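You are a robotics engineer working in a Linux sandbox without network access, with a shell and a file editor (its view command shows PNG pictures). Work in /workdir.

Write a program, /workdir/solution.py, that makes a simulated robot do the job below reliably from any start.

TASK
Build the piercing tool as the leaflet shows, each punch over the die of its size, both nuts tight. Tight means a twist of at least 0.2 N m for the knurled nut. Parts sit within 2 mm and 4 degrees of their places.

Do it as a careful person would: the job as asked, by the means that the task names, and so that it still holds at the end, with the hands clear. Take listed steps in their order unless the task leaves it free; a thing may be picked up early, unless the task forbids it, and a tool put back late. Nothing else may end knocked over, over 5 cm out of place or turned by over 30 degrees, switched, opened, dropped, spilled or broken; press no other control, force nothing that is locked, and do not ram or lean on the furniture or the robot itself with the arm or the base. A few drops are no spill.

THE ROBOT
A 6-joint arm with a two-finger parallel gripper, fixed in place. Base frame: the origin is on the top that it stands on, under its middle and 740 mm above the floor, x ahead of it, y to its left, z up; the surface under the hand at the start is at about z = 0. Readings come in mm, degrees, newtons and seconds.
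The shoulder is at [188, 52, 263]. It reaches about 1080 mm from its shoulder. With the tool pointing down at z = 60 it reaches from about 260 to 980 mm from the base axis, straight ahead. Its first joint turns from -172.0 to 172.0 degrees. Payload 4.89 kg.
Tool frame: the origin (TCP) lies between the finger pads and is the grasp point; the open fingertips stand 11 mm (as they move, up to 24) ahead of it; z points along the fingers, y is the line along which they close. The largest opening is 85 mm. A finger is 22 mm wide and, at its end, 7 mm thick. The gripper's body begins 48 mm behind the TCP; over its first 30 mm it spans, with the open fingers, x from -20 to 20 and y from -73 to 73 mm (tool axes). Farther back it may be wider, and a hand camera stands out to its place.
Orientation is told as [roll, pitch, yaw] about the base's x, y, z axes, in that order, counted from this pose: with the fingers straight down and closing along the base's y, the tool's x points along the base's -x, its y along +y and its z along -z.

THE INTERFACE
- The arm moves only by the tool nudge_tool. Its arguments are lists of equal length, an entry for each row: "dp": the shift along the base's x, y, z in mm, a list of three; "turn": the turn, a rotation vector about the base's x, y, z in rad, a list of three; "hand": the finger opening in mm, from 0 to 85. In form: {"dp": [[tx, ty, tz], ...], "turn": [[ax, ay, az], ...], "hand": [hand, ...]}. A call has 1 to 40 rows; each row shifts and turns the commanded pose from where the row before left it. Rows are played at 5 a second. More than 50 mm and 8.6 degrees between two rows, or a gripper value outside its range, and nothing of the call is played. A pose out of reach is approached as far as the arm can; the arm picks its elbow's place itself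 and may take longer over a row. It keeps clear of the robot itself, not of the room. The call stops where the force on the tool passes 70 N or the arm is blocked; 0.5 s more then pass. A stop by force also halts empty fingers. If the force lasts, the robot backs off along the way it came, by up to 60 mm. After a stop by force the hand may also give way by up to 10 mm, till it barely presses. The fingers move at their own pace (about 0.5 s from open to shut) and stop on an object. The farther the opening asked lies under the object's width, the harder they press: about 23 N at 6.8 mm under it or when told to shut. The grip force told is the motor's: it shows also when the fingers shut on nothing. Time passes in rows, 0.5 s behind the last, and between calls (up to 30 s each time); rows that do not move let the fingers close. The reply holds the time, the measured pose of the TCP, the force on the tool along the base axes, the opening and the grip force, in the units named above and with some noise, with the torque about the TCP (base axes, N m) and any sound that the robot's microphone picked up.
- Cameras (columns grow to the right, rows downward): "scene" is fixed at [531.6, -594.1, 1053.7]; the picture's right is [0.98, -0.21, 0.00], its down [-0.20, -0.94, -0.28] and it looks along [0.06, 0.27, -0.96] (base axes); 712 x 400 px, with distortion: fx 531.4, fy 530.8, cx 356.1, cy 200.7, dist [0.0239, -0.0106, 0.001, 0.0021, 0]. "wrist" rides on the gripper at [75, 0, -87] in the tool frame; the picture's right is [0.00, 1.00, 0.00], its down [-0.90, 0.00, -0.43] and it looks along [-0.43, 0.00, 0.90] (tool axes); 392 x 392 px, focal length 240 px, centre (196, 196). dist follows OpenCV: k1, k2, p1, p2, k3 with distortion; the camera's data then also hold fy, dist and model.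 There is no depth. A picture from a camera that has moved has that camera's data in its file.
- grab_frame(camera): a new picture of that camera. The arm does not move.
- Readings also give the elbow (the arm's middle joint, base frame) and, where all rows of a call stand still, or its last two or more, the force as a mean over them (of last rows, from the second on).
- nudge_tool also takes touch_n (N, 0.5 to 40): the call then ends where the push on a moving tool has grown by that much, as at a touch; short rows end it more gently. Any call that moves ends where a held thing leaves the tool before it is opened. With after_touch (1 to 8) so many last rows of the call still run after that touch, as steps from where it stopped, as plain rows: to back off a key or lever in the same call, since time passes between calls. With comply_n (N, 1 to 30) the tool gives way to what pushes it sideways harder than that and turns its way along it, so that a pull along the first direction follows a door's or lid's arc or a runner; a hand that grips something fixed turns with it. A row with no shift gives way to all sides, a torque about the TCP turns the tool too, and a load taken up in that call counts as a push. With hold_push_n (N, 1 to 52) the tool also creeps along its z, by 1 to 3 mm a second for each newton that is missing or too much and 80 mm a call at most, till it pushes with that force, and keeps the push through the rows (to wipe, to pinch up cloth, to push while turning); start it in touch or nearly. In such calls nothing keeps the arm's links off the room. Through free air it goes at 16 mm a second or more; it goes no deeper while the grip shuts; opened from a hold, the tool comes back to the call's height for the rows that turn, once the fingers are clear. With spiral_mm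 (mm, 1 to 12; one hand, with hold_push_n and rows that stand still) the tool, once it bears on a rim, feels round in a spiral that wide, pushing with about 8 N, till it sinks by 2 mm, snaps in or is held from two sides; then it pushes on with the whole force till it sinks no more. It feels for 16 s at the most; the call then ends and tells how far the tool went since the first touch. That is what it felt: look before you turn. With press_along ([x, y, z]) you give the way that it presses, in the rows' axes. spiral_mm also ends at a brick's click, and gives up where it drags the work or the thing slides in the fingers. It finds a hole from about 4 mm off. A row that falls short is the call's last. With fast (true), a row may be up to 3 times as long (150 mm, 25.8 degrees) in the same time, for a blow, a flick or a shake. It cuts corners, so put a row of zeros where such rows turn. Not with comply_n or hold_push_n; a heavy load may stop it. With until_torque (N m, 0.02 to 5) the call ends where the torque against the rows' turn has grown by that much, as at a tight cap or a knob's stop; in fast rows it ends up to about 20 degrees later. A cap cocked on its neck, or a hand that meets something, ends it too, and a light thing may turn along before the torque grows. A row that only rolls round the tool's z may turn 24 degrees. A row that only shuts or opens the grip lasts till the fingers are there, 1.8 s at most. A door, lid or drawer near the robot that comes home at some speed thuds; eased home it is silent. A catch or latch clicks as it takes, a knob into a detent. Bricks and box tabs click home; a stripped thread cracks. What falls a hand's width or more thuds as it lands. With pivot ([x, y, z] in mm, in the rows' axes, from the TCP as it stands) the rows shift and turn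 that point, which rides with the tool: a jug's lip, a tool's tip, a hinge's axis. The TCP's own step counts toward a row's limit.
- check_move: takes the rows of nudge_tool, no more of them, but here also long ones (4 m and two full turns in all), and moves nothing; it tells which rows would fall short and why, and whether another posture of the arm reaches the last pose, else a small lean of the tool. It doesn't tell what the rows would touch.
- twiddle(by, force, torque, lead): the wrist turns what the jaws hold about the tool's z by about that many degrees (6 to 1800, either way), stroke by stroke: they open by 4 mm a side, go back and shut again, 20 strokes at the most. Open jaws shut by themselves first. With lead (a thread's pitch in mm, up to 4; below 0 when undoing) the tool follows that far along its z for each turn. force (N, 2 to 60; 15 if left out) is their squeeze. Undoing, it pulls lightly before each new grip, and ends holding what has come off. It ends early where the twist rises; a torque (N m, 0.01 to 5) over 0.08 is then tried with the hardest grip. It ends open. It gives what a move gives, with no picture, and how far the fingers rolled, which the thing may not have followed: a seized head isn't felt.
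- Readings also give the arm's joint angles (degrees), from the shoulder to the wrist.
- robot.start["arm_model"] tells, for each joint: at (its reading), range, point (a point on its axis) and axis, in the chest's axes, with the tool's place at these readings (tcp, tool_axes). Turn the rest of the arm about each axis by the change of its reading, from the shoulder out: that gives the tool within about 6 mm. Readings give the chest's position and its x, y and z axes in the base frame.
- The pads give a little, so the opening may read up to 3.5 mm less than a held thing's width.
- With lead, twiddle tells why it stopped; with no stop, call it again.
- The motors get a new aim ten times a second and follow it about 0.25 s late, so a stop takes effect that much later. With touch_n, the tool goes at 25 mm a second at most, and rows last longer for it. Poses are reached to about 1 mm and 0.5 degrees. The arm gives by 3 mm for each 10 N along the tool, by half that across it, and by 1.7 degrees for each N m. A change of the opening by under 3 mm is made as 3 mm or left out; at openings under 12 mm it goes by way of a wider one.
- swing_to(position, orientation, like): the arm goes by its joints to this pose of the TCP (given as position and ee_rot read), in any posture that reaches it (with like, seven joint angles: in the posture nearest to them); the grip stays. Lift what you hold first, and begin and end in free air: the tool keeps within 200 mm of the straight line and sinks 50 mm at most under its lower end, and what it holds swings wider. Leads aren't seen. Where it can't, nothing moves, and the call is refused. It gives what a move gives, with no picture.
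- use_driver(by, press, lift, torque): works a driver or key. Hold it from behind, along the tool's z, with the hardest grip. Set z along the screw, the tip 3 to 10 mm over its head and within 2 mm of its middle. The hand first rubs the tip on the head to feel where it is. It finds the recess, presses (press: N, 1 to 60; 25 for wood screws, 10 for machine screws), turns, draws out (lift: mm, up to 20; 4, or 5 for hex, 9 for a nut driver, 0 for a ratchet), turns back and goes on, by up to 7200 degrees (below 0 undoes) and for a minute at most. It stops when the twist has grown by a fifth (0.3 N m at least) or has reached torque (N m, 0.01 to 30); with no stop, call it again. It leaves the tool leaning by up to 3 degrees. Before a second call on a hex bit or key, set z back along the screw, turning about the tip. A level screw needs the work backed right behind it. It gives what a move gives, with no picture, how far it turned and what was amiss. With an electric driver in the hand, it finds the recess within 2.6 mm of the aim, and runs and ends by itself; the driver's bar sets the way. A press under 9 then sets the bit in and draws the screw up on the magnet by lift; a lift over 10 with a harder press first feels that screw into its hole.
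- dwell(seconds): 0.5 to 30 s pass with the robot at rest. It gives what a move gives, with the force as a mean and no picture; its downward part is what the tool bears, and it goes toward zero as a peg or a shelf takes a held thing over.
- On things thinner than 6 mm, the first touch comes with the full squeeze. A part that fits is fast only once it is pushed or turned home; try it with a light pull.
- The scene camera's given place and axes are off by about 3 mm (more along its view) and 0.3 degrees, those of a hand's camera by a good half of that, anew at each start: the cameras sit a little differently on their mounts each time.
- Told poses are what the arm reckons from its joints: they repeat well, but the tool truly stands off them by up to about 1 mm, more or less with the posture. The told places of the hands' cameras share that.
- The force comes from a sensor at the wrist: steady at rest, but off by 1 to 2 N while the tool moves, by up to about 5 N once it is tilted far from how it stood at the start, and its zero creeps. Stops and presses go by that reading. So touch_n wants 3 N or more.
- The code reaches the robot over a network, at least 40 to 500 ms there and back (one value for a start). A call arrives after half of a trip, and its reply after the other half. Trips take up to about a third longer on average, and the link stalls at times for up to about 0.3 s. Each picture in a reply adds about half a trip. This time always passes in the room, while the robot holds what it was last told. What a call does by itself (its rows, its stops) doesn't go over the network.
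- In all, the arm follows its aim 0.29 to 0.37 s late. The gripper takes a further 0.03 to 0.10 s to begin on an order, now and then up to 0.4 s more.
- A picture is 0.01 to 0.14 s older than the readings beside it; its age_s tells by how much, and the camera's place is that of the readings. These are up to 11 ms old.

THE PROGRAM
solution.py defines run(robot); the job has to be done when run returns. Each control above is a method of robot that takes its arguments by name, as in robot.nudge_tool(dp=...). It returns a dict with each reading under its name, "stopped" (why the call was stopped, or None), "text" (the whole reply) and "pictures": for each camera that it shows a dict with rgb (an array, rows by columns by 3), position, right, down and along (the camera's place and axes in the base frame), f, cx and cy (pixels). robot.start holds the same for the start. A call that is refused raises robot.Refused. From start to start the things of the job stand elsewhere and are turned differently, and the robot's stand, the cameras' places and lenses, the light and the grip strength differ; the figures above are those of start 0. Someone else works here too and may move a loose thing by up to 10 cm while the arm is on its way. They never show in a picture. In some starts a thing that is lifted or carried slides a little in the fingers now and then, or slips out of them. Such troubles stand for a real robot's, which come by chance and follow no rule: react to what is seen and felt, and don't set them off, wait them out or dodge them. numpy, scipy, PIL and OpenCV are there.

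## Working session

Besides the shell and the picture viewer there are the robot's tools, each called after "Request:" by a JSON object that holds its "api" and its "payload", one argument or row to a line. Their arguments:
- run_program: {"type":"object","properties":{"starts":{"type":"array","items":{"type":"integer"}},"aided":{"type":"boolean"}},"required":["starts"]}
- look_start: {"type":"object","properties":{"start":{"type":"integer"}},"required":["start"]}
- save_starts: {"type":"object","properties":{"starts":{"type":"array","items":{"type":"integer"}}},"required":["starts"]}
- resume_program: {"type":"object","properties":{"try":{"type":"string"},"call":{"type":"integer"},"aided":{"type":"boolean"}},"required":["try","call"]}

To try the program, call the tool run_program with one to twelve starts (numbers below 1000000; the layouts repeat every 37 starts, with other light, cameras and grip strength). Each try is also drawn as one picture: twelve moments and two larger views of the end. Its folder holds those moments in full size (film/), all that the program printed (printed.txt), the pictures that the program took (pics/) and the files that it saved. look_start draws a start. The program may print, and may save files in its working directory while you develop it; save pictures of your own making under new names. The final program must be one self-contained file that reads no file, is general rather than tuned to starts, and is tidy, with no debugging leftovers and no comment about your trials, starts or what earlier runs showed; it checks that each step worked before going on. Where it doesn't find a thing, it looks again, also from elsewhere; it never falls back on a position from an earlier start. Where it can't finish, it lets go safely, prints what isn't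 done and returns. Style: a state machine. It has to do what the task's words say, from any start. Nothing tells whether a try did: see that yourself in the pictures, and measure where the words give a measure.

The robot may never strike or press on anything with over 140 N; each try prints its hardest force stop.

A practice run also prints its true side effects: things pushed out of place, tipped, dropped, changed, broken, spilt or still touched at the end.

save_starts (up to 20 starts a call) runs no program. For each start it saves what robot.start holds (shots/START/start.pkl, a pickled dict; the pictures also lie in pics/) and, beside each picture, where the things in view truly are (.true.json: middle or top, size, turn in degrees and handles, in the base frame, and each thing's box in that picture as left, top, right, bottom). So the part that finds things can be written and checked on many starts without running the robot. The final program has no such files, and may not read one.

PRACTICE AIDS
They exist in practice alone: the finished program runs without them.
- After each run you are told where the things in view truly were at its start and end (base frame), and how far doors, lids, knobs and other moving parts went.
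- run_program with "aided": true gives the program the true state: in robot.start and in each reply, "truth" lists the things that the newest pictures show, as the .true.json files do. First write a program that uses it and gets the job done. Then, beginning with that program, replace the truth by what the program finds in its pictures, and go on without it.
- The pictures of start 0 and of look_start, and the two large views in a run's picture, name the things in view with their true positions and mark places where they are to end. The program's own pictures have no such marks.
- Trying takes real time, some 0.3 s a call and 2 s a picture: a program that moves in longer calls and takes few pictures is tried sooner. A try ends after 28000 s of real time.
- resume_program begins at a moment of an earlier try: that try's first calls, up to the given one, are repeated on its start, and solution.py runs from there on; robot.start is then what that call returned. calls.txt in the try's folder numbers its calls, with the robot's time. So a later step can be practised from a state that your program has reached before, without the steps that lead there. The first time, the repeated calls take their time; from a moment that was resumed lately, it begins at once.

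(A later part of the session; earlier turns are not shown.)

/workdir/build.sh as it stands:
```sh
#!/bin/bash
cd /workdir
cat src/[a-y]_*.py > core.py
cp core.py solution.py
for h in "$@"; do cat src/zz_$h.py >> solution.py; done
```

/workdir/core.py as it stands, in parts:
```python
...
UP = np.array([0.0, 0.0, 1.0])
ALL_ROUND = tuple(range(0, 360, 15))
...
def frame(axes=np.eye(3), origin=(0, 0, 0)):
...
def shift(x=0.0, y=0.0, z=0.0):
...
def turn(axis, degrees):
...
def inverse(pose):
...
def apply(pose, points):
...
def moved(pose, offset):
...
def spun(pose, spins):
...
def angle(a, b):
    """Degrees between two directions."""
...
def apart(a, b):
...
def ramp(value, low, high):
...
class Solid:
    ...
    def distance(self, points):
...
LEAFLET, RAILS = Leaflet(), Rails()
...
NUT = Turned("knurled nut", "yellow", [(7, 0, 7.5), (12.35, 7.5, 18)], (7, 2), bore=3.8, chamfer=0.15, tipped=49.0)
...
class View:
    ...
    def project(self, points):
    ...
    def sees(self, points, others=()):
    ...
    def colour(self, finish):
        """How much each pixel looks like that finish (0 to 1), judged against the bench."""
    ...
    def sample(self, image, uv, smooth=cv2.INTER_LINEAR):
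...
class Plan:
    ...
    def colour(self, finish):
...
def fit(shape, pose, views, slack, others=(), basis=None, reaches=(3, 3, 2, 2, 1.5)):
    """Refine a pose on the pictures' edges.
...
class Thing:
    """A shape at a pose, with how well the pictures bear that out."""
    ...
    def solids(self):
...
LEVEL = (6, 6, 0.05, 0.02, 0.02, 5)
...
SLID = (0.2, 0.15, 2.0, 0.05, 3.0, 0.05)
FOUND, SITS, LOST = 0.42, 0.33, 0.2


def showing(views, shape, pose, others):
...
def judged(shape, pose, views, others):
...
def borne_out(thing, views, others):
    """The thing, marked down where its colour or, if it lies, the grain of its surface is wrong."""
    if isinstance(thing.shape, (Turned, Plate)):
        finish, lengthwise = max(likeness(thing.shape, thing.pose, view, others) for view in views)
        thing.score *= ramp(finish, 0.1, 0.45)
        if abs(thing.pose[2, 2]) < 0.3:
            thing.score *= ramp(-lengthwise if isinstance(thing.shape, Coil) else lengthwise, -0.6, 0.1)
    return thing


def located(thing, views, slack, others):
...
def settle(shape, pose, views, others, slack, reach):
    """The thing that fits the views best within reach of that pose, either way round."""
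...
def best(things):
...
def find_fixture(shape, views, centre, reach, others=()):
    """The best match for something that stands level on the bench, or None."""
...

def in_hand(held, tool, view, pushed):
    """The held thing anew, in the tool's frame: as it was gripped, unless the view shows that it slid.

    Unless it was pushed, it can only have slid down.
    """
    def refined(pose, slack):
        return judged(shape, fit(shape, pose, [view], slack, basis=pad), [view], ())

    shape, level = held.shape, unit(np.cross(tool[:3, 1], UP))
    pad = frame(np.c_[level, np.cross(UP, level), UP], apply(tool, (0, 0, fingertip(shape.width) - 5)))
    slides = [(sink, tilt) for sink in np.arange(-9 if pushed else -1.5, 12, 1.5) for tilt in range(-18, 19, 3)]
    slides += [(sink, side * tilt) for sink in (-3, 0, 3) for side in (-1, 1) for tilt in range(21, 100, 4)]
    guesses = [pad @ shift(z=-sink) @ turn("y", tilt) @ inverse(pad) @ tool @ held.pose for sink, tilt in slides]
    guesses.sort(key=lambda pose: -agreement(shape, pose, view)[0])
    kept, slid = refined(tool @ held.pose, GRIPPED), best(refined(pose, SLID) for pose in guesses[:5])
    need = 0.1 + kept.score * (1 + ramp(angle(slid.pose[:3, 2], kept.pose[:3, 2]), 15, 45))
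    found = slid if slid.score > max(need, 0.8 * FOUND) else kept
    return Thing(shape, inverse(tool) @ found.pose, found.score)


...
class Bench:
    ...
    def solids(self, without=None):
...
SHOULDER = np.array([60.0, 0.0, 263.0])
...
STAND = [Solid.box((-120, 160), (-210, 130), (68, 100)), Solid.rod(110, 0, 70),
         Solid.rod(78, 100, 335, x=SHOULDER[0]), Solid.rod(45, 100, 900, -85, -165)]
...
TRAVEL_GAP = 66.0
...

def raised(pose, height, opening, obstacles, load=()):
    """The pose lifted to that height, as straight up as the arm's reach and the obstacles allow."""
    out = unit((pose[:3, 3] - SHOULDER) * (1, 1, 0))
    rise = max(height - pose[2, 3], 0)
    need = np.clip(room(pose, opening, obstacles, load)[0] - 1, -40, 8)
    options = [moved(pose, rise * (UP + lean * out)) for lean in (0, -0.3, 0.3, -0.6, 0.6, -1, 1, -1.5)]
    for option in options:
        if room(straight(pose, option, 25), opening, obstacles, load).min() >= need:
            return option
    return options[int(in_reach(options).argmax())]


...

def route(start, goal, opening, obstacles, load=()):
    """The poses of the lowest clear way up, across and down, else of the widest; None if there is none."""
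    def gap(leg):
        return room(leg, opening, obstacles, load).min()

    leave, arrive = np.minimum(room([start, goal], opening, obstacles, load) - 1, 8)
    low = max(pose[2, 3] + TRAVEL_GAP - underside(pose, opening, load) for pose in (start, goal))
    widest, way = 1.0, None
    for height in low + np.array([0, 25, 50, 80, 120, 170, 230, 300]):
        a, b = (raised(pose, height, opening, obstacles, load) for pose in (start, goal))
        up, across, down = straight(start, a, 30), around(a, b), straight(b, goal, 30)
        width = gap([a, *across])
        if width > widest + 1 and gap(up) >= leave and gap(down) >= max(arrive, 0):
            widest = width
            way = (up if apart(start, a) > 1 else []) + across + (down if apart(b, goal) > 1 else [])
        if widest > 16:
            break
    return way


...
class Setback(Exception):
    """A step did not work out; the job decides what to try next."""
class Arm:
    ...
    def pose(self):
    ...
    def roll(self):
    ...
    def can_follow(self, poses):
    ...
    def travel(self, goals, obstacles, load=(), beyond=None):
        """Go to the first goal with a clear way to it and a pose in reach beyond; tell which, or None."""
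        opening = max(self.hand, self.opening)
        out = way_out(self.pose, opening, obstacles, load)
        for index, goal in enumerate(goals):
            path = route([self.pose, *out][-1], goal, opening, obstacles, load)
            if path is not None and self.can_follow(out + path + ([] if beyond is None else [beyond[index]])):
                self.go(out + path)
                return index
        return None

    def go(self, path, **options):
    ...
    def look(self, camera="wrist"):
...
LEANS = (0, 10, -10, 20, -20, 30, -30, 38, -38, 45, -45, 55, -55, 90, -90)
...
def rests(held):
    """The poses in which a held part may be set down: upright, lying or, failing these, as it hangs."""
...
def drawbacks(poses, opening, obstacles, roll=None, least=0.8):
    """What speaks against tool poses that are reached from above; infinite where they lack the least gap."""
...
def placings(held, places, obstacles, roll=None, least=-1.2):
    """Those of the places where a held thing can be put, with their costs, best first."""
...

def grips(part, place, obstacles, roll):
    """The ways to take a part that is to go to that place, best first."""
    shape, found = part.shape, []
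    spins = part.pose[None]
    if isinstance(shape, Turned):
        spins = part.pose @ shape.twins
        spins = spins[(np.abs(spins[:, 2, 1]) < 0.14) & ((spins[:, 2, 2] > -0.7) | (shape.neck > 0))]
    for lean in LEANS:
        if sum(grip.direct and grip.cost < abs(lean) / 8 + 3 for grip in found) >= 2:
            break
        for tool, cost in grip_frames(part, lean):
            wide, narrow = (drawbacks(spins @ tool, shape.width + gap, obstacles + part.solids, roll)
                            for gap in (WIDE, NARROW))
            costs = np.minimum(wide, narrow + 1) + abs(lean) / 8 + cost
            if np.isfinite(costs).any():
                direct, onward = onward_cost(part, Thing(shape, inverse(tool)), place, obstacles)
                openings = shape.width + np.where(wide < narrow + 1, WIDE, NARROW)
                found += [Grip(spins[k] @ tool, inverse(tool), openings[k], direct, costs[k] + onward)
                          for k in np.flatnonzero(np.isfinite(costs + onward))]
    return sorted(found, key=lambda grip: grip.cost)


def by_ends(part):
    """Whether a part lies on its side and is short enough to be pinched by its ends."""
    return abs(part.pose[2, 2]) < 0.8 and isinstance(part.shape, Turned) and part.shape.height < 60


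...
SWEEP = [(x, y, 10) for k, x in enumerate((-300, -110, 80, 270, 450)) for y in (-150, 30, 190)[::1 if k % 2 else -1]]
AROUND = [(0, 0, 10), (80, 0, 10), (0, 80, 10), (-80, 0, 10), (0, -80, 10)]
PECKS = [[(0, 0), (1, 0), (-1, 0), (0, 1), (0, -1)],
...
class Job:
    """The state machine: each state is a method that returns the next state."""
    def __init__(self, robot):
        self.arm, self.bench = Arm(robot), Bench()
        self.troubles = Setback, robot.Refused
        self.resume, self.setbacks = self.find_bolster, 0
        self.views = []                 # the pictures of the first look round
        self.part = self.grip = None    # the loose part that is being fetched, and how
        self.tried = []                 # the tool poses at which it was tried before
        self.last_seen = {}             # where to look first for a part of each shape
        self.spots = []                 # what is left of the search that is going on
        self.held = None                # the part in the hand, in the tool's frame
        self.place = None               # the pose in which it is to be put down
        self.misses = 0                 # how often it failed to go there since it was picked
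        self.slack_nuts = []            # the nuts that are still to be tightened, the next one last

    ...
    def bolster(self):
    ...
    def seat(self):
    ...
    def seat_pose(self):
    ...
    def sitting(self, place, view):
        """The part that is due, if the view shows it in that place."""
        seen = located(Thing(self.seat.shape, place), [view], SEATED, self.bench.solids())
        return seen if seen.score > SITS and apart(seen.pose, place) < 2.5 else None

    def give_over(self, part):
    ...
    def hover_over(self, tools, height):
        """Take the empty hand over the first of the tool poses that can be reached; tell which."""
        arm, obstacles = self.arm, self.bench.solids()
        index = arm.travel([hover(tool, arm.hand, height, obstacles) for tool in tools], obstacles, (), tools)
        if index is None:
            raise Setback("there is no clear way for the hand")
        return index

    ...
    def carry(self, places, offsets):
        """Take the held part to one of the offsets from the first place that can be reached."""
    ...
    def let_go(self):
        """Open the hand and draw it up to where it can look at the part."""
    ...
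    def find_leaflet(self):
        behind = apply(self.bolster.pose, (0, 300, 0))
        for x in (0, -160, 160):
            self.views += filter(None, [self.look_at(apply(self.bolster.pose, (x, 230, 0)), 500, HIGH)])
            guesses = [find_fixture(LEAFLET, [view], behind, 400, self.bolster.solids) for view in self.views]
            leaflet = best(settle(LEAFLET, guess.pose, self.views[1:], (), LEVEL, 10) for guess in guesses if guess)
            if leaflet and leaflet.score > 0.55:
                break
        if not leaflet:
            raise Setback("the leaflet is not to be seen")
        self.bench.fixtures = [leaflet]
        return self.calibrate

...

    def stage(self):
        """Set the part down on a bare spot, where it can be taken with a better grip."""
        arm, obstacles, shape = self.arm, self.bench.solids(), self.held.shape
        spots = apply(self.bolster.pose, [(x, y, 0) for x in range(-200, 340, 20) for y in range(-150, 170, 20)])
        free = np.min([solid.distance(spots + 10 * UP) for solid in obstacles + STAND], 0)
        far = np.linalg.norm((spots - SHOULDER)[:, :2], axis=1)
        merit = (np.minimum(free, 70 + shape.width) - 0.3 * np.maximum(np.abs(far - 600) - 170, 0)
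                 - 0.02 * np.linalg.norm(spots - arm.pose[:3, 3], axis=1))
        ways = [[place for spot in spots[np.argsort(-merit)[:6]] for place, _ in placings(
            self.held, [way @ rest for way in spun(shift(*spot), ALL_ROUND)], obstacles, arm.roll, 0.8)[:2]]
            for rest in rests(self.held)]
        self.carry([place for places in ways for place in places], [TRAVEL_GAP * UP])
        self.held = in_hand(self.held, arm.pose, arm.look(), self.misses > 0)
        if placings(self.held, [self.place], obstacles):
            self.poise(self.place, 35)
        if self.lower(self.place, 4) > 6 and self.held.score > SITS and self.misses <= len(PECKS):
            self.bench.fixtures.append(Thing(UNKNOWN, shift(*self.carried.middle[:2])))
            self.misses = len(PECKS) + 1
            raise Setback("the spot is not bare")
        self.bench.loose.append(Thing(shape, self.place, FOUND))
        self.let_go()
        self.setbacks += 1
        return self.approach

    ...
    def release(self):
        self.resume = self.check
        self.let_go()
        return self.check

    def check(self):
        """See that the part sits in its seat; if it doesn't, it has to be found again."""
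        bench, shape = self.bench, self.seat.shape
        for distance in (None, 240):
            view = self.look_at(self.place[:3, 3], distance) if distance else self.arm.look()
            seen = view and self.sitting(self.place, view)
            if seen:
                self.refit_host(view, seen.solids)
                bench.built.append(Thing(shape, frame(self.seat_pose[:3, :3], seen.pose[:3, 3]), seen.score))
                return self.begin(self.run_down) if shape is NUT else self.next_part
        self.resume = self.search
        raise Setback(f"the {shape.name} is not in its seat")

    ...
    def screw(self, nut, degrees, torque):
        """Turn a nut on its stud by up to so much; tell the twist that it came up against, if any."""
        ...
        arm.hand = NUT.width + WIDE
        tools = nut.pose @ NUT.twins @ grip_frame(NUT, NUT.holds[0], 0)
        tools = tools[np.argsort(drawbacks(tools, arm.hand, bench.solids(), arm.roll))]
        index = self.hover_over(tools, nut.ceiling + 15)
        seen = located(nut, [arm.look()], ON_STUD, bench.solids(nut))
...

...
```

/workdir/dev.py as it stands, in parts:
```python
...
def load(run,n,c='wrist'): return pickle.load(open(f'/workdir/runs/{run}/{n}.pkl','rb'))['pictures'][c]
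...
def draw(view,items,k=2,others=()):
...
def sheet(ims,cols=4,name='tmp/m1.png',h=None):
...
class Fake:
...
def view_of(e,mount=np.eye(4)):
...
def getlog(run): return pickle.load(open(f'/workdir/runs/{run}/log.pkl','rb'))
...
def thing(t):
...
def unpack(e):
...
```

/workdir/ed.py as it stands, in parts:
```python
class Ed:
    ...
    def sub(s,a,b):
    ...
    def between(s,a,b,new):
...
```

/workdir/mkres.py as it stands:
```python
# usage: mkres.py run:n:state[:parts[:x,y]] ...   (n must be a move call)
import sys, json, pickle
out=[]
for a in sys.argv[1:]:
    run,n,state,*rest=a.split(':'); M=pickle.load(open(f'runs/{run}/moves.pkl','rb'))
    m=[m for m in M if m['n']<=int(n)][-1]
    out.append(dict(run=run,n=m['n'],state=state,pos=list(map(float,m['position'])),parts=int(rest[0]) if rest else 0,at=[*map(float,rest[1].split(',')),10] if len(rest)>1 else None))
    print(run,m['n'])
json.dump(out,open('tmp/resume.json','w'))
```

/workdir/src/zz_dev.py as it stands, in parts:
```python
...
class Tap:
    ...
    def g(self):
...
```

```bash
cd /workdir && cat ed.py && cat > tmp/e1.py <<'E'
from ed import Ed
e=Ed('c_bench')
e.sub('''def in_hand(held''','''def lined_up(leaflet, views):
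    """The leaflet's pose, moved along it to where its lower corners stand out from the bench."""
    xs = np.arange(-500, 501, 5.0)
    strip = apply(leaflet.pose @ LEAFLET.board, [(x, y, 0) for y in range(15, 80, 15) for x in xs])
    votes = sum(view.sees(strip) * (view.sample(view.colour("print"), view.project(strip))[0] - 0.5) for view in views)
    profile = np.repeat([-1, 1, 0.3, 1, -1], [8, 8, 69, 8, 8])
    return leaflet.pose @ shift(xs[np.convolve(votes.reshape(-1, len(xs)).sum(0), profile, "same").argmax()])


def in_hand(held''')
e.sub('''            thing.score *= ramp(-lengthwise if isinstance(thing.shape, Coil) else lengthwise, -0.6, 0.1)
''','''            thing.score *= ramp(-lengthwise if isinstance(thing.shape, Coil) else lengthwise, -0.6, 0.1)
    if thing.shape is NUT and thing.pose[2, 2] < -0.7:
        thing.score *= COLLAR_SHOWS
''')
e.sub('''FOUND, SITS, LOST = 0.42, 0.33, 0.2
''','''FOUND, SITS, LOST = 0.42, 0.33, 0.2
COLLAR_SHOWS = 1.2      # a nut on its head has all the edges of an upright one, and more to match
''')
e=Ed('f_job')
e.sub('''            leaflet = best(settle(LEAFLET, guess.pose, self.views[1:], (), LEVEL, 10) for guess in guesses if guess)
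''','''            leaflet = best(settle(LEAFLET, lined_up(guess, self.views), self.views[1:], (), LEVEL, 10)
                           for guess in guesses if guess)
''')
E
./py tmp/e1.py && ./build.sh dev && cat > t_lf4.py <<'E'
from dev import *; import core as C, sys
from core import *
np.set_printoptions(precision=1,suppress=True,linewidth=200)
D=pickle.load(open('tmp/lfviews.pkl','rb')); T=pickle.load(open('tmp/leaf.pkl','rb'))
for run,(E,lf) in D.items():
    V=[view_of(e) for e in E if e['tag'] in('find_bolster','find_leaflet')]; lf=thing(lf); bol=thing(E[-1]['built'][0])
    behind = apply(bol.pose, (0, 300, 0))
    guesses = [find_fixture(LEAFLET, [view], behind, 400, bol.solids) for view in V]
    S=[settle(LEAFLET, lined_up(g, V), V[1:], (), LEVEL, 10) for g in guesses if g]; b=best(S)
    W=V[1:]+[view_of(e,e['mount']) for e in E if e['tag'] in('survey',)]
    r=fit(LEAFLET,b.pose,W,LEVEL,reaches=(5,4,3,2,1.5))
    d=lambda p,q:np.r_[apply(inverse(p),q[:3,3])[:2],np.degrees(np.arctan2(*(inverse(p)@q)[[1,0],0]))]
    print(run,d(lf.pose,b.pose),f'{b.score:.2f}','refit',d(b.pose,r),[(d(b.pose,s.pose).round().astype(int).tolist(),round(s.score,2)) for s in S if s is not b])
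E
./py t_lf4.py
```

```text
class Ed:
    def __init__(s,f): s.f='/workdir/src/'+f+'.py'; s.s=open(s.f).read()
    def sub(s,a,b):
        assert s.s.count(a)==1,(s.s.count(a),a); s.s=s.s.replace(a,b); return s.save()
    def between(s,a,b,new):
        i=s.s.index(a); j=s.s.index(b,i); s.s=s.s[:i]+new+s.s[j:]; return s.save()
    def save(s): open(s.f,'w').write(s.s); return s
018_start0 [ 0. -0. -0.] 0.70 refit [1.5 1.1 0.4] [([0, 0, 0], 0.7), ([0, 0, 0], 0.7)]
018_start1 [-0. -0. -0.] 0.75 refit [-1.1 -0.6 -0.4] [([0, 0, 0], 0.75)]
018_start10 [0. 0. 0.] 0.73 refit [-0.2  0.1 -0. ] [([0, 0, 0], 0.73), ([0, 0, 0], 0.73)]
018_start2 [-0.  0. -0.] 0.86 refit [-0.4  0.2  0.1] [([-200, 210, -89], 0.38)]
018_start3 [-0. -0.  0.] 0.86 refit [-2.1  0.1 -0.2] [([0, 0, 0], 0.86), ([-244, -130, 174], 0.29)]
018_start4 [ 0. -0. -0.] 0.80 refit [ 1.9 -0.   0.5] [([0, 0, 0], 0.79), ([0, 0, 0], 0.79)]
018_start6 [0. 0. 0.] 0.75 refit [ 0.5 -0.  -0. ] [([0, 0, 0], 0.74), ([0, 0, 0], 0.74)]
018_start7 [0. 0. 0.] 0.74 refit [-1.   0.5  0.2] [([0, 0, 0], 0.74), ([0, 0, 0], 0.74)]
018_start8 [ 0. -0. -0.] 0.77 refit [-0.1 -1.5  0.2] [([0, 0, 0], 0.76), ([0, 0, 0], 0.76)]
018_start9 [0. 0. 0.] 0.63 refit [-2.8 -1.5 -0.3] [([0, 0, 0], 0.63), ([0, 0, 0], 0.63)]
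022_start11 [-0.  0. -0.] 0.77 refit [ 0.4 -0.1  0.1] [([2, 1, 1], 0.63), ([0, 0, 0], 0.77)]
022_start12 [-0.  0. -0.] 0.83 refit [0.1 1.3 0.2] [([0, 0, 0], 0.83)]
022_start15 [-0.  0.  0.] 0.74 refit [1.2 1.7 0.2] [([0, 0, 0], 0.74), ([0, 0, 0], 0.74)]
022_start16 [-0. -0. -0.] 0.62 refit [1.1 1.4 0.1] [([0, 0, 0], 0.62), ([0, 0, 0], 0.62), ([0, 0, 0], 0.62)]
022_start17 [0. 0. 0.] 0.79 refit [ 0.3 -1.1  0.3] [([4, 9, 0], 0.66), ([0, 0, 0], 0.79)]
022_start23 [0.2 0.1 0.1] 0.67 refit [ 0.6 -0.2 -0. ] [([6, 9, 0], 0.62), ([1, 0, 0], 0.62)]
022_start24 [0. 0. 0.] 0.73 refit [ 0.5  0.1 -0.1] [([0, 0, 0], 0.73), ([0, 0, 0], 0.72)]
022_start26 [0. 0. 0.] 0.75 refit [-1.5 -0.3 -0.4] [([0, 0, 0], 0.75), ([453, -184, -5], 0.26)]
022_start32 [ 0. -0.  0.] 0.79 refit [-0.8  0.5 -0.1] [([0, 0, 0], 0.79), ([0, 0, 0], 0.79)]
022_start35 [ 0. -0.  0.] 0.76 refit [0.8 0.1 0.1] [([0, 0, 0], 0.76), ([0, 0, 0], 0.76)]
022_start36 [-0.  0. -0.] 0.70 refit [1.2 1.7 0.2] [([0, 0, 0], 0.69), ([0, 0, 0], 0.69)]
022_start50 [-0.  0. -0.] 0.81 refit [ 0.7 -0.1  0.2] [([0, 0, 0], 0.8)]
029_start18 [-0.  0.  0.] 0.69 refit [ 0.9 -0.7  0.2] [([-3, 10, 1], 0.53), ([0, 0, 0], 0.69)]
029_start19 [-0. -0. -0.] 0.70 refit [-0.9  1.6  0.2] [([0, 0, 0], 0.7), ([0, 0, 0], 0.7)]
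029_start21 [ 0.  0. -0.] 0.77 refit [ 0.9 -0.5  0.2] [([0, 0, 0], 0.77), ([0, 0, 0], 0.77)]
029_start22 [-1.1 -0.4 -0.2] 0.66 refit [ 0.7 -0.5 -0. ] [([1, 0, 0], 0.61), ([4, 2, 1], 0.52)]
029_start25 [-0. -0. -0.] 0.67 refit [-0.8 -0.1 -0. ] [([8, 11, 0], 0.58), ([0, 0, 0], 0.67)]
029_start27 [0. 0. 0.] 0.74 refit [ 1.2  0.7 -0.1] [([0, 0, 0], 0.74), ([0, 0, 0], 0.74)]
029_start29 [-0.  0. -0.] 0.74 refit [0.9 0.4 0.2] [([0, 0, 0], 0.73), ([0, 0, 0], 0.73)]
029_start30 [ 0. -0.  0.] 0.93 refit [ 0.4  0.8 -0.2] [([0, 0, 0], 0.93)]
029_start31 [-4.2  4.8 -0.9] 0.57 refit [-0.2 -1.5 -0.3] [([4, -5, 1], 0.57), ([7, -3, 2], 0.53)]
029_start33 [-0.  0. -0.] 0.80 refit [0.7 0.8 0.2] [([0, 0, 0], 0.8), ([0, 0, 0], 0.8)]
029_start34 [-0. -0. -0.] 0.74 refit [ 0.5 -0.   0.1] [([0, 0, 0], 0.73), ([0, 0, 0], 0.73)]
029_start7 [0. 0. 0.] 0.75 refit [-0.9  0.5  0.2] [([0, 0, 0], 0.74), ([0, 0, 0], 0.75)]
030_start37 [-0.  0. -0.] 0.78 refit [-0.6  0.9  0.2] [([0, 0, 0], 0.77), ([0, 0, 0], 0.77)]
030_start44 [-0.  0.  0.] 0.66 refit [ 0.3  0.6 -0.1] [([0, 0, 0], 0.65), ([0, 0, 0], 0.65)]
030_start47 [ 0. -0.  0.] 0.75 refit [-1.  -0.9 -0.1] [([0, 0, 0], 0.75), ([24, 296, 180], 0.71)]
030_start48 [-0.  0. -0.] 0.71 refit [-1.2 -0.6 -0. ] [([-1, -6, 1], 0.57), ([0, -5, 1], 0.55)]
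030_start49 [-0.  0. -0.] 0.88 refit [0.5 1.3 0.1] [([0, 0, 0], 0.88)]
030_start51 [-0. -0. -0.] 0.78 refit [1.1 0.4 0.1] [([0, 0, 0], 0.77)]
030_start53 [112.6  -5.1   0.7] 0.57 refit [-3.5 -2.6 -0.8] [([0, 0, 0], 0.56), ([0, 0, 0], 0.56)]
030_start57 [0. 0. 0.] 0.75 refit [-2.8 -1.2  0.1] [([-1, 4, -1], 0.45), ([0, 0, 0], 0.75)]
030_start63 [-0. -0.  0.] 0.79 refit [-0.6 -0.3 -0. ] [([0, 0, 0], 0.79), ([0, 0, 0], 0.79)]
030_start65 [ 0. -0.  0.] 0.77 refit [-0.2 -0.4  0. ] [([0, 0, 0], 0.77)]
030_start69 [ 0. -0.  0.] 0.78 refit [-1.3  1.5 -0.2] [([0, 0, 0], 0.78), ([0, 0, 0], 0.78)]
030_start73 [ 0. -0.  0.] 0.74 refit [1.6 1.7 0.3] [([0, 0, 0], 0.74), ([0, 0, 0], 0.74)]
```

```bash
cd /workdir && cat > t_lf4.py <<'E'
from dev import *; import core as C, sys
from core import *
np.set_printoptions(precision=1,suppress=True,linewidth=200)
D=pickle.load(open('tmp/lfviews.pkl','rb')); T=pickle.load(open('tmp/leaf.pkl','rb'))
for run,(E,lf) in D.items():
    V=[view_of(e) for e in E if e['tag'] in('find_bolster','find_leaflet')]; lf=thing(lf); bol=thing(E[-1]['built'][0])
    behind = apply(bol.pose, (0, 300, 0))
    guesses = [find_fixture(LEAFLET, [view], behind, 400, bol.solids) for view in V]
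    poses = [lined_up(guess, V) for guess in guesses if guess and guess.pose[:3, 1] @ bol.pose[:3,1] > 0.5]
    S=[settle(LEAFLET, pose @ turn("z", yaw), V[1:], (), LEVEL, 12) for pose in poses for yaw in (-1.5,0,1.5)]; b=best(S)
    W=V[1:]+[view_of(e,e['mount']) for e in E if e['tag'] in('survey',)]
    r=best(judged(LEAFLET,fit(LEAFLET,b.pose@shift(x,y),W,LEVEL,reaches=(5,4,3,2,1.5)),W,()) for x in (-6,0,6) for y in (-6,0,6))
    d=lambda p,q:np.r_[apply(inverse(p),q[:3,3])[:2],np.degrees(np.arctan2(*(inverse(p)@q)[[1,0],0]))]
    print(run[:3]+run[9:],len(poses),f'{b.score:.2f}',d(b.pose,r.pose),end=' | ')
E
./py t_lf4.py
```

```text
0180 3 0.70 [1.5 1.  0.4] | 0181 2 0.75 [-1.8 -0.7 -0.4] | 01810 3 0.73 [-0.2  0.2 -0. ] | 0182 1 0.86 [-0.7  0.2  0.1] | 0183 2 0.86 [-2.1  0.1 -0.2] | 0184 3 0.80 [ 1.9 -0.1  0.5] | 0186 3 0.75 [ 0.5 -0.  -0. ] | 0187 3 0.74 [-1.   0.5  0.2] | 0188 3 0.77 [-0.1 -1.5  0.2] | 0189 3 0.63 [-3.  -1.8 -0.3] | 02211 3 0.77 [ 0.3 -0.2  0.1] | 02212 2 0.83 [0.1 1.3 0.2] | 02215 3 0.74 [1.2 1.7 0.2] | 02216 4 0.63 [1.  1.4 0. ] | 02217 3 0.79 [ 0.3 -1.1  0.4] | 02223 3 0.67 [ 1.1 -0.1  0. ] | 02224 3 0.73 [ 0.6  0.1 -0.1] | 02226 3 0.75 [ 6.5 -5.3  1.2] | 02232 3 0.79 [-0.8  0.5 -0.1] | 02235 3 0.76 [1.  0.  0.1] | 02236 3 0.70 [1.2 1.7 0.2] | 02250 2 0.81 [ 0.7 -0.1  0.1] | 02918 3 0.69 [ 0.9 -0.7  0.2] | 02919 3 0.70 [-0.9  1.6  0.2] | 02921 3 0.77 [ 0.9 -0.6  0.2] | 02922 3 0.66 [ 0.8 -0.4  0. ] | 02925 3 0.67 [-0.8 -0.1 -0. ] | 02927 3 0.77 [ 1.   1.  -0.1] | 02929 3 0.74 [1.  0.4 0.2] | 02930 2 0.93 [ 0.4  0.8 -0.2] | 02931 3 0.58 [-8.7 -2.7 -1.4] | 02933 3 0.80 [0.7 0.8 0.1] | 02934 3 0.74 [ 0.6 -0.   0.1] | 0297 3 0.75 [-0.9  0.5  0.2] | 03037 3 0.78 [-0.6  0.9  0.2] | 03044 3 0.66 [ 0.3  0.6 -0.1] | 03047 2 0.75 [-1.  -0.9 -0.1] | 03048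 3 0.74 [-4.1 -7.4  0.2] | 03049 2 0.88 [0.5 1.3 0.1] | 03051 2 0.78 [1.1 0.4 0.1] | 03053 3 0.58 [-3.8 -2.9 -0.9] | 03057 3 0.75 [-3.2 -1.2  0.1] | 03063 3 0.79 [-0.5 -0.3 -0. ] | 03065 2 0.77 [5.5 6.7 0.6] | 03069 3 0.78 [-1.3  1.4 -0.2] | 03073 3 0.74 [1.7 1.7 0.3] | 
```

```bash
cd /workdir && cat > t_lf5.py <<'E'
from dev import *; import core as C, sys
from core import *
np.set_printoptions(precision=1,suppress=True,linewidth=200)
D=pickle.load(open('tmp/lfviews.pkl','rb')); ims=[]
for run in ('029_start31','030_start53'):
    E,lf=D[run]
    V=[view_of(e) for e in E if e['tag'] in('find_bolster','find_leaflet')]; lf=thing(lf); bol=thing(E[-1]['built'][0])
    behind = apply(bol.pose, (0, 300, 0))
    guesses = [find_fixture(LEAFLET, [view], behind, 400, bol.solids) for view in V]
    poses = [lined_up(guess, V) for guess in guesses if guess and guess.pose[:3, 1] @ bol.pose[:3,1] > 0.5]
    S=[settle(LEAFLET, pose @ turn("z", yaw), V[1:], (), LEVEL, 12) for pose in poses for yaw in (-1.5,0,1.5)]; b=best(S)
    ims.append(draw(V[2],[(LEAFLET,b.pose)],3))
sheet(ims,2,h=800)
E
./py t_lf5.py
```

```text
(no output)
```

View /workdir/tmp/m1.png

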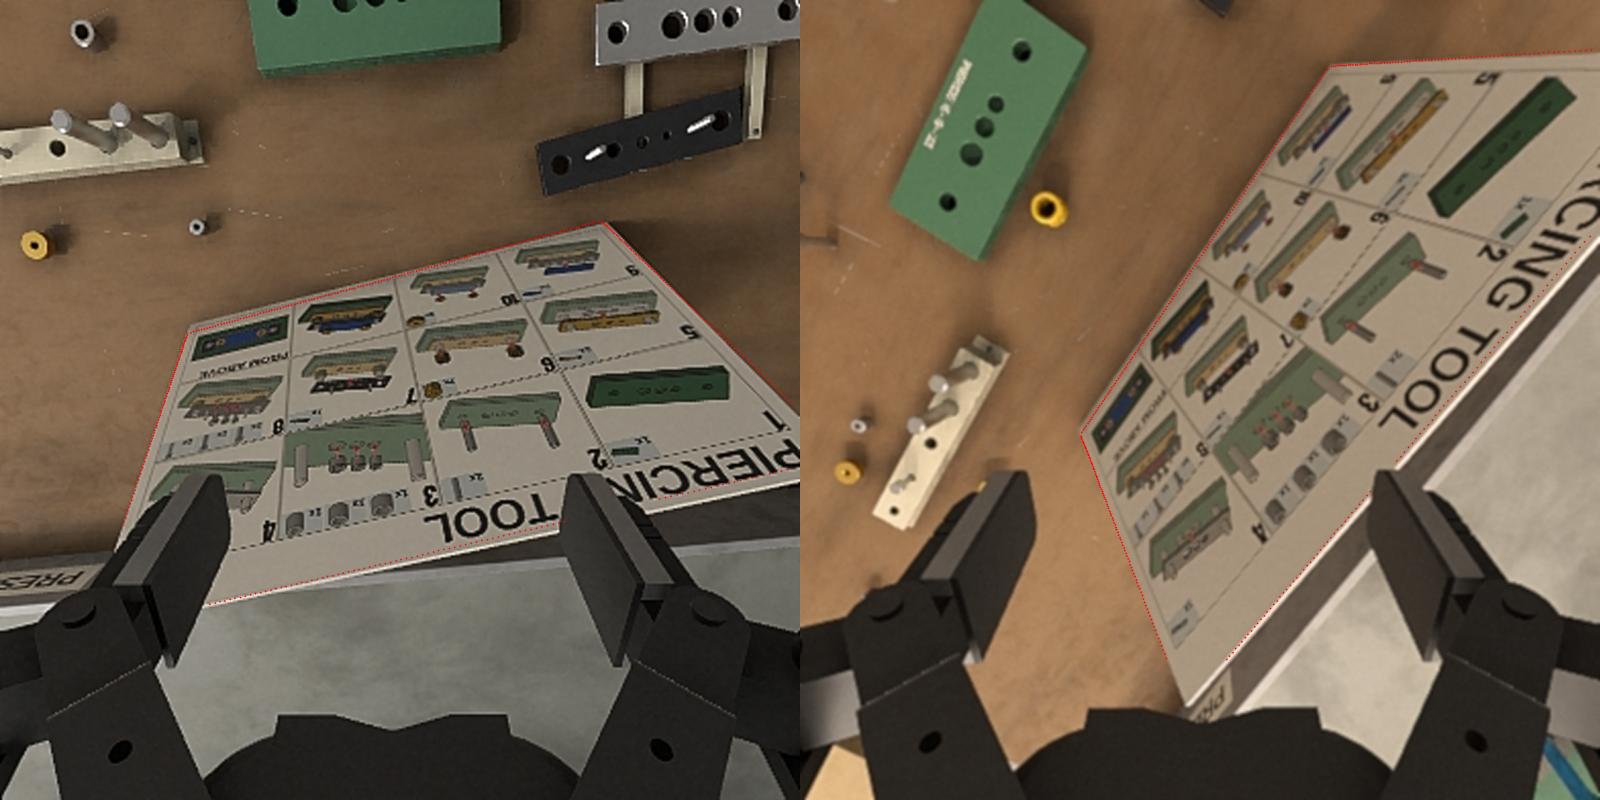

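```bash
cd /workdir && cat > tmp/e2.py <<'E'
from ed import Ed
e=Ed('f_job')
e.sub('''            leaflet = best(settle(LEAFLET, lined_up(guess, self.views), self.views[1:], (), LEVEL, 10)
                           for guess in guesses if guess)
''','''            leaflet = best(settle(LEAFLET, lined_up(guess, self.views), self.views[1:], (), LEVEL, 10)
                           for guess in guesses if guess and angle(guess.pose[:3, 1], self.bolster.pose[:3, 1]) < 60)
''')
e.between('''    def stage(self):''','''        self.held = in_hand(self.held, arm.pose, arm.look(), self.misses > 0)
        if placings''','''    def stage(self):
        """Set the part down on a bare spot, where it can be taken with a better grip."""
        arm, obstacles, shape = self.arm, self.bench.solids(), self.held.shape
        spots = bare_spots(apply(self.bolster.pose, STAGE), shape, obstacles, arm.pose)
        self.carry(layings(self.held, spots, self.seat_pose, obstacles, arm.roll), [TRAVEL_GAP * UP])
''')
e.sub('''AROUND = [''','''STAGE = [(x, y, 0) for x in range(-200, 340, 20) for y in range(-150, 170, 20)]
AROUND = [''')
e.sub('''        if index is None:
            raise Setback(f"there is no clear way with''','''        if index is None:
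            self.misses += 1
            raise Setback(f"there is no clear way with''')
e.sub('''        return seen if seen.score > SITS and apart(seen.pose, place) < 2.5 else None
''','''        need = SITS if self.felt_home else SURE - 0.1 * isinstance(seen.shape, Coil)
        return seen if seen.score > need and apart(seen.pose, place) < 2.5 else None
''')
e.sub('''        self.slack_nuts = []  ''','''        self.felt_home = False          # whether it was felt to reach its seat before it was let go
        self.slack_nuts = []  ''')
e.sub('''        self.resume = self.check
        self.let_go()''','''        self.resume, self.felt_home = self.check, True
        self.let_go()''')
e.sub('''                bench.built.append(Thing(shape, frame(self.seat_pose[:3, :3], seen.pose[:3, 3]), seen.score))
''','''                bench.built.append(Thing(shape, frame(self.seat_pose[:3, :3], seen.pose[:3, 3]), seen.score))
                self.felt_home = False
''')
e.sub('''        self.resume = self.search
        raise Setback(f"the {shape.name} is not in its seat")''','''        self.resume, self.felt_home = self.search, False
        raise Setback(f"the {shape.name} is not in its seat")''')
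e.sub('''        tools = tools[np.argsort(drawbacks(tools, arm.hand, bench.solids(), arm.roll))]
''','''        costs = drawbacks(tools, arm.hand, bench.solids(), arm.roll)
        tools = np.roll(tools[np.argsort(costs)[:np.isfinite(costs).sum()]], -3 * self.setbacks, 0)
''')
e=Ed('c_bench')
e.sub("FOUND, SITS, LOST = 0.42, 0.33, 0.2","SURE, FOUND, SITS, LOST = 0.54, 0.42, 0.33, 0.2")
e=Ed('e_grips')
e.sub('''def grips(part, place, obstacles, roll):''','''def grips(part, place, obstacles, roll, leans=LEANS):''')
e.sub('''    for lean in LEANS:''','''    for lean in leans:''')
e.sub('''def by_ends(part):''','''def bare_spots(spots, shape, obstacles, hand):
    """The few spots that leave most room round a part and are easy to reach, best first."""
    free = np.min([solid.distance(spots + 10 * UP) for solid in obstacles + STAND], 0)
    far = np.linalg.norm((spots - SHOULDER)[:, :2], axis=1)
    merit = (np.minimum(free, 70 + shape.width) - 0.3 * np.maximum(np.abs(far - 600) - 170, 0)
             - 0.02 * np.linalg.norm(spots - hand[:3, 3], axis=1))
    return spots[np.argsort(-merit)[:6]]


def layings(held, spots, seat, obstacles, roll):
    """Places for a held part on these spots; first those from which one more grip takes it to its seat."""
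    def next_cost(place):
        onward = grips(Thing(held.shape, place), seat, obstacles, roll, (0, 45, -45))
        return min((grip.cost for grip in onward if grip.direct), default=np.inf)

    places = []
    for rest in rests(held):
        for spot in spots:
            ways = placings(held, spun(shift(*spot), ALL_ROUND[::2]) @ rest, obstacles, roll, 0.8)
            if rest[2, 2] < 0.7 and len(places) < 4:
                ways.sort(key=lambda way: way[1] + next_cost(way[0]))
            places += [place for place, _ in ways[:2]]
    return places


def by_ends(part):''')
e=Ed('d_arm')
e.sub('''def raised(pose, height, opening, obstacles, load=()):
    """The pose lifted to that height, as straight up as the arm's reach and the obstacles allow."""''','''def raised(pose, height, opening, obstacles, load=(), slant=0.0):
    """The pose lifted to that height, as close to that outward slant as the arm's reach and the obstacles allow."""''')
e.sub('''    options = [moved(pose, rise * (UP + lean * out)) for lean in (0, -0.3, 0.3, -0.6, 0.6, -1, 1, -1.5)]
''','''    slants = sorted((0, -0.3, 0.3, -0.6, 0.6, -1, 1, -1.5, 2), key=lambda other: abs(other - slant))
    options = [moved(pose, rise * (UP + other * out)) for other in slants]
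''')
e.sub('''def route(start, goal, opening, obstacles, load=()):''','''def route(start, goal, opening, obstacles, load, slant):''')
e.sub('''raised(pose, height, opening, obstacles, load) for pose in (start, goal))''','''raised(pose, height, opening, obstacles, load, slant) for pose in (start, goal))''')
e.sub('''            path = route([self.pose, *out][-1], goal, opening, obstacles, load)
            if path is not None and self.can_follow(out + path + ([] if beyond is None else [beyond[index]])):
                self.go(out + path)
                return index
''','''            for slant in (0, 1, 2):
                path = route([self.pose, *out][-1], goal, opening, obstacles, load, slant)
                if path is None:
                    break
                if self.can_follow(out + path + ([] if beyond is None else [beyond[index]])):
                    self.go(out + path)
                    return index
''')
E
./py tmp/e2.py && ./build.sh dev && cat src/zz_resume.py && cat > t_st.py <<'E'
from dev import *; import core as C, sys, time
from core import *
np.set_printoptions(precision=1,suppress=True,linewidth=200)
run,n=sys.argv[1].split(':'); e=[e for e in getlog(run) if e['n']>=int(n)][0]
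arm,v,b,h=unpack(e); job=C.Job(Fake(e)); job.arm,job.bench=arm,b
print(e['tag']); t0=time.time(); ob=b.solids()
spots=bare_spots(apply(job.bolster.pose,STAGE),h.shape,ob,arm.pose); print(spots)
P=layings(h,spots,job.seat_pose,ob,arm.roll); print(time.time()-t0)
for p in P[:6]:
    G=grips(Thing(h.shape,p),job.seat_pose,ob,arm.roll); print(p[:3,3],p[:3,2].round(2),[(round(g.cost),g.direct) for g in G[:2]])
E
./py t_st.py 030_start51:319
```

```text
import json
def restore(robot):
    cfg = min(json.load(open('/workdir/tmp/resume.json')), key=lambda c: np.linalg.norm(np.subtract(c['pos'], robot.start['position'])))
    e = [e for e in pickle.load(open(f"/workdir/runs/{cfg['run']}/log.pkl", 'rb')) if e['n'] <= cfg['n']][-1]
    SH = {s.name: s for s in PLATES + TURNED + [BOLSTER, HOLDER, RAILS, LEAFLET, UNKNOWN]}
    T = lambda t: t and Thing(SH[t[0]], t[1], t[2])
    tap = Tap(robot); tap.n = cfg['n']; tap.start = tap.last = robot.start if 'position' in robot.start else e['state']
    job = tap.job = Job(tap); b = job.bench
    b.loose, b.built, b.fixtures = ([T(t) for t in e[k]] for k in ('loose', 'built', 'fixtures'))
    job.arm.mount, job.held, job.place = e['mount'], T(e['held']), e['place']
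    job.arm.hand = job.held.shape.width - 12 if job.held else job.arm.opening
    job.resume = job.approach if len(b.built) <= 16 else job.tighten; b.sought = job.seat.shape if len(b.built) <= 16 else None; job.slack_nuts = [t for t in b.built if t.shape is NUT] * 2
    if cfg.get('at'): job.last_seen[job.seat.shape] = np.array(cfg['at'], float)
    if cfg.get('parts'):
        goal = len(b.built) + cfg['parts']; nxt = job.next_part
        def next_part(): return None if len(b.built) >= goal else nxt()
        job.next_part = next_part
    return tap, job, cfg
def finish_dev(tap):
    pickle.dump(tap.log, open('log.pkl', 'wb')); pickle.dump(tap.moves, open('moves.pkl', 'wb'))
def run(robot):
    tap, job, cfg = restore(robot)
    job.find_bolster = getattr(job, cfg['state'])
    try: job.run()
    except Exception: traceback.print_exc(); tap.say(traceback.format_exc())
    finish_dev(tap)
stage
[[ 630.4 -150.2    0.1]
 [ 610.4 -150.2    0.1]
 [ 630.4 -130.2    0. ]
 [ 590.4 -150.1    0.1]
 [ 610.4 -130.2    0.1]
 [ 590.4 -130.1    0.1]]
3.8583078384399414
[ 630.4 -123.8    4.6] [-0.  -1.   0.1] [(65, False), (66, False)]
[ 643.6 -127.4    4.6] [-0.5 -0.9  0.1] [(65, False), (66, False)]
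[ 610.4 -123.8    4.6] [-0.  -1.   0.1] [(65, False), (66, False)]
[ 623.6 -127.3    4.6] [-0.5 -0.9  0.1] [(65, False), (66, False)]
[ 630.4 -103.8    4.5] [-0.  -1.   0.1] [(65, False), (66, False)]
[ 617.2 -107.4    4.5] [ 0.5 -0.9  0.1] [(36, False), (37, False)]
```

```bash
cd /workdir && cat > tmp/e3.py <<'E'
from ed import Ed
e=Ed('e_grips')
e.between('''    return spots[np.argsort(-merit)[:6]]''','''def by_ends(part):''','''    chosen = []
    while len(chosen) < 5:
        chosen.append(spots[merit.argmax()])
        merit -= 25 * ramp(-np.linalg.norm(spots - chosen[-1], axis=1), -90, -30)
    return chosen


def layings(held, spots, seat, obstacles, roll):
    """Places for a held part on these spots, best first; if it has to lie, then so that a leaning hand can take it."""
    def cost(way):
        onward = grips(Thing(held.shape, way[0]), seat, obstacles, roll, (45, -45))
        return way[1] + (onward[0].cost if onward else 100)

    places = []
    for rest in rests(held):
        ways = [placings(held, spun(shift(*spot), ALL_ROUND[::2]) @ rest, obstacles, roll, 0.8) for spot in spots]
        if rest[2, 2] < 0.7 and not places:
            places += [place for place, _ in sorted(sum(ways, []), key=cost)[:10]]
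        else:
            places += [place for some in ways for place, _ in some[:2]]
    return places


''')
E
./py tmp/e3.py && ./build.sh dev && ./py t_st.py 030_start51:319
```

```text
stage
[array([ 630.4, -150.2,    0.1]), array([ 530.4, -150. ,    0.3]), array([ 709.8, -390.4,    0. ]), array([ 609.8, -410.2,    0.3]), array([ 509.8, -409.9,    0.5])]
8.242953538894653
[ 523.  -387.1    5. ] [-0.5 -0.9  0.1] [(34, False), (35, False)]
[ 532.6 -396.7    5. ] [-0.9 -0.5  0.1] [(35, False), (35, False)]
[ 623.  -387.3    4.8] [-0.5 -0.9  0.1] [(35, False), (35, False)]
[ 509.8 -383.5    5. ] [-0.  -1.   0.1] [(35, False), (35, False)]
[ 609.8 -383.8    4.8] [-0.  -1.   0.1] [(35, False), (35, False)]
[ 632.6 -397.     4.8] [-0.9 -0.5  0.1] [(35, False), (36, False)]
```

```bash
cd /workdir && cat src/zz_quick.py src/zz_drop.py && python3 mkres.py 030_start37:324:search:2:660,-190 030_start51:293:search:1:680,-250 030_start73:243:aim:3 && grep -n "^24[0-3]\|^32[1-5]" runs/030_start37/calls.txt && ./py - <<'E'
from dev import *
for r,n in (('030_start37',324),('030_start51',293),('030_start73',243)):
    e=[e for e in getlog(r) if e['n']<=n][-1]; print(r,e['n'],e['tag'],e['held'] and e['held'][0])
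    e=[e for e in getlog(r) if e['n']>n][0]; print(r,e['n'],e['tag'],e['held'] and e['held'][0])
E
```

```text
def _rd(self):
    return self.next_part
_rd.__name__ = 'run_down'; Job.run_down = _rd
def _ti(self):
    return self.finish
_ti.__name__ = 'tighten'; Job.tighten = _ti

# test harness: lets go of the part now and then while it is carried, to exercise the recovery
import random
DROP_P = {True: 0.15, False: 0.35}
_carry = Job.carry
def carry(self, places, offsets):
    tap = self.arm.robot; key = len(self.bench.built)
    if 'rng' not in tap.__dict__: tap.rng = random.Random(int(sum(tap.start['position']) * 10) + int(tap.start['pictures']['scene']['rgb'].sum())); tap.done = set()
    first = key not in tap.done; tap.done.add(key)
    if not (first and tap.tag == 'aim' and tap.rng.random() < DROP_P[isinstance(self.held.shape, Plate)]):
        return _carry(self, places, offsets)
    arm = self.arm; play = arm.play
    def dropping(shifts, turns=None, rest=0, **k):
        del arm.play
        n = tap.rng.randint(1, max(min(len(shifts) - 4, 10), 1)); hand = arm.hand
        hands = [float(hand)] * n + [self.held.shape.width + 4.0] * 2
        rows = [[float(v) for v in r] for r in (list(shifts) + [[0, 0, 0]] * 2)[:n + 2]]; tr = [[float(v) for v in r] for r in (list(turns) + [[0, 0, 0]] * 2)[:n + 2]]
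        arm.reading = tap.nudge_tool(dp=rows[-40:], turn=tr[-40:], hand=hands[-40:])
        arm.play([], rest=3)
        tap.say(f"  DROP {self.held.shape.name} row {n}/{len(shifts)} at {apply(inverse(self.bolster.pose), self.carried.middle)}")
        return 'the held thing left the tool (test)'
    arm.play = dropping
    try: _carry(self, places, offsets)
    finally: arm.__dict__.pop('play', None)
Job.carry = carry
_recover = Job.recover
def recover(self):
    tap = self.arm.robot
    if self.setbacks >= 11 and not self.held and self.resume in (self.approach, self.check) and self.seat.shape in (*BUSHES, *PUNCHES, NUT):
        tap.say('  SKIP', self.seat.shape.name); print('SKIP', self.seat.shape.name)
        self.withdraw(120)
        self.bench.built.append(Thing(self.seat.shape, self.seat_pose)); self.spots = []
        return self.next_part
    return _recover(self)
Job.recover = recover
030_start37 324
030_start51 293
030_start73 243
240:240 335.3 s nudge_tool
241:241 335.4 s grab_frame
242:242 337.7 s nudge_tool
243:243 339.2 s nudge_tool
321:321 455.4 s nudge_tool
322:322 456.9 s nudge_tool
323:323 457.8 s nudge_tool
324:324 458.9 s nudge_tool
325:325 459.2 s check_move
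030_start37 315 sight None
030_start37 327 search None
030_start51 284 sight None
030_start51 296 search None
030_start73 240 sight None
030_start73 605 stage small punch
```

```bash
cd /workdir && python3 mkres.py 030_start37:324:search:2:660,-190 030_start51:293:search:1:680,-250 030_start73:239:approach:3 && ./build.sh dev quick resume
```

```text
030_start37 324
030_start51 293
030_start73 239
```

Request:
{"api": "resume_program", "payload": {
  "try": "030_start73",
  "call": 239,
  "aided": true
}}

```text
start 73: the program ran to its end; ended at 439 s after 39 calls; force stops 0; side effects: none; picture: runs/031_start73/film.png
truly, at the start (base frame, mm): guide pillar middle [148.0, 347.0, 48.0], turned -135.0 degrees; guide pillar middle [117.0, 315.0, 48.0], turned -135.0 degrees; small die bush middle [152.0, 399.0, 9.0], turned 118.0 degrees; medium die bush middle [301.0, 397.0, 9.0], turned -100.0 degrees; large die bush middle [-60.0, 316.0, 9.0], turned 157.0 degrees; die plate middle [432.0, 741.0, 15.0], turned -135.0 degrees; stripper plate middle [342.0, 832.0, 15.0], turned -135.0 degrees; die spring middle [-121.0, 380.0, 15.0], turned 141.0 degrees; die spring middle [-17.0, 422.0, 15.0], turned 73.0 degrees; punch plate middle [562.0, 657.0, 26.0], turned 130.0 degrees; small punch middle [53.0, 251.0, 31.0], turned -135.0 degrees; medium punch middle [-79.0, 245.0, 27.0], turned -88.0 degrees; large punch middle [14.0, 522.0, 27.0], turned -136.0 degrees; backing plate middle [265.0, 859.0, 5.0], turned -138.0 degrees; knurled nut middle [174.0, 269.0, 9.0], turned 166.0 degrees; knurled nut middle [139.0, 633.0, 9.0], turned 71.0 degrees
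truly, at the end (base frame, mm): guide pillar middle [277.0, 602.0, 48.0], turned -130.0 degrees; guide pillar middle [175.0, 501.0, 48.0], turned -135.0 degrees; die plate middle [226.0, 552.0, 27.0], turned -135.0 degrees; stripper plate middle [226.0, 552.0, 36.0], turned -135.0 degrees; punch plate middle [226.0, 551.0, 90.0], turned -135.0 degrees; small punch middle [244.0, 568.0, 63.0], turned -151.0 degrees; medium punch middle [228.0, 553.0, 63.0], turned -133.0 degrees; large punch middle [14.0, 522.0, 27.0], turned -136.0 degrees; backing plate middle [265.0, 859.0, 5.0], turned -138.0 degrees; knurled nut middle [174.0, 269.0, 9.0], turned 166.0 degrees; knurled nut middle [139.0, 633.0, 9.0], turned 71.0 degrees; tool bolster middle [226.0, 552.0, 11.0], turned -135.0 degrees; piercing tool leaflet middle [417.0, 276.0, 133.0], turned -143.0 degrees
```

Request:
{"api": "resume_program", "payload": {
  "try": "030_start51",
  "call": 293,
  "aided": true
}}

```text
start 51: the program ran to its end; ended at 574 s after 65 calls; force stops 0; side effects: none; picture: runs/032_start51/film.png
truly, at the start (base frame, mm): guide pillar middle [750.0, -190.0, 48.0], turned 0.0 degrees; guide pillar middle [795.0, -190.0, 48.0], turned 0.0 degrees; small die bush middle [953.0, -331.0, 9.0], turned -116.0 degrees; medium die bush middle [820.0, -120.0, 9.0], turned 5.0 degrees; large die bush middle [506.0, -359.0, 9.0], turned 68.0 degrees; die plate middle [270.0, -223.0, 15.0], turned -2.0 degrees; stripper plate middle [273.0, -399.0, 15.0], turned -2.0 degrees; die spring middle [927.0, -375.0, 15.0], turned -2.0 degrees; die spring middle [546.0, -192.0, 15.0], turned -35.0 degrees; punch plate middle [471.0, -121.0, 19.0], turned 3.0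 degrees; small punch middle [885.0, -190.0, 31.0], turned 0.0 degrees; medium punch middle [686.0, -217.0, 27.0], turned 93.0 degrees; large punch middle [928.0, -96.0, 27.0], turned 142.0 degrees; backing plate middle [270.0, -322.0, 15.0], turned 0.0 degrees; knurled nut middle [1027.0, -307.0, 9.0], turned -107.0 degrees; knurled nut middle [716.0, -290.0, 9.0], turned -1.0 degrees
truly, at the end (base frame, mm): guide pillar middle [622.0, -280.0, 48.0], turned -15.0 degrees; guide pillar middle [478.0, -280.0, 48.0], turned -30.0 degrees; die plate middle [550.0, -280.0, 27.0], turned 0.0 degrees; stripper plate middle [550.0, -280.0, 36.0], turned 0.0 degrees; die spring middle [623.0, -280.0, 56.0], turned -8.0 degrees; punch plate middle [550.0, -280.0, 90.0], turned 0.0 degrees; small punch middle [526.0, -280.0, 63.0], turned -30.0 degrees; medium punch middle [548.0, -280.0, 63.0], turned -103.0 degrees; large punch middle [928.0, -96.0, 27.0], turned 142.0 degrees; backing plate middle [270.0, -322.0, 15.0], turned 0.0 degrees; knurled nut middle [1027.0, -307.0, 9.0], turned -107.0 degrees; knurled nut middle [716.0, -290.0, 9.0], turned -1.0 degrees; tool bolster middle [550.0, -280.0, 11.0], turned 0.0 degrees; piercing tool leaflet middle [507.0, 61.0, 133.0], turned 2.0 degrees
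approach: the medium punch is out of reach
```

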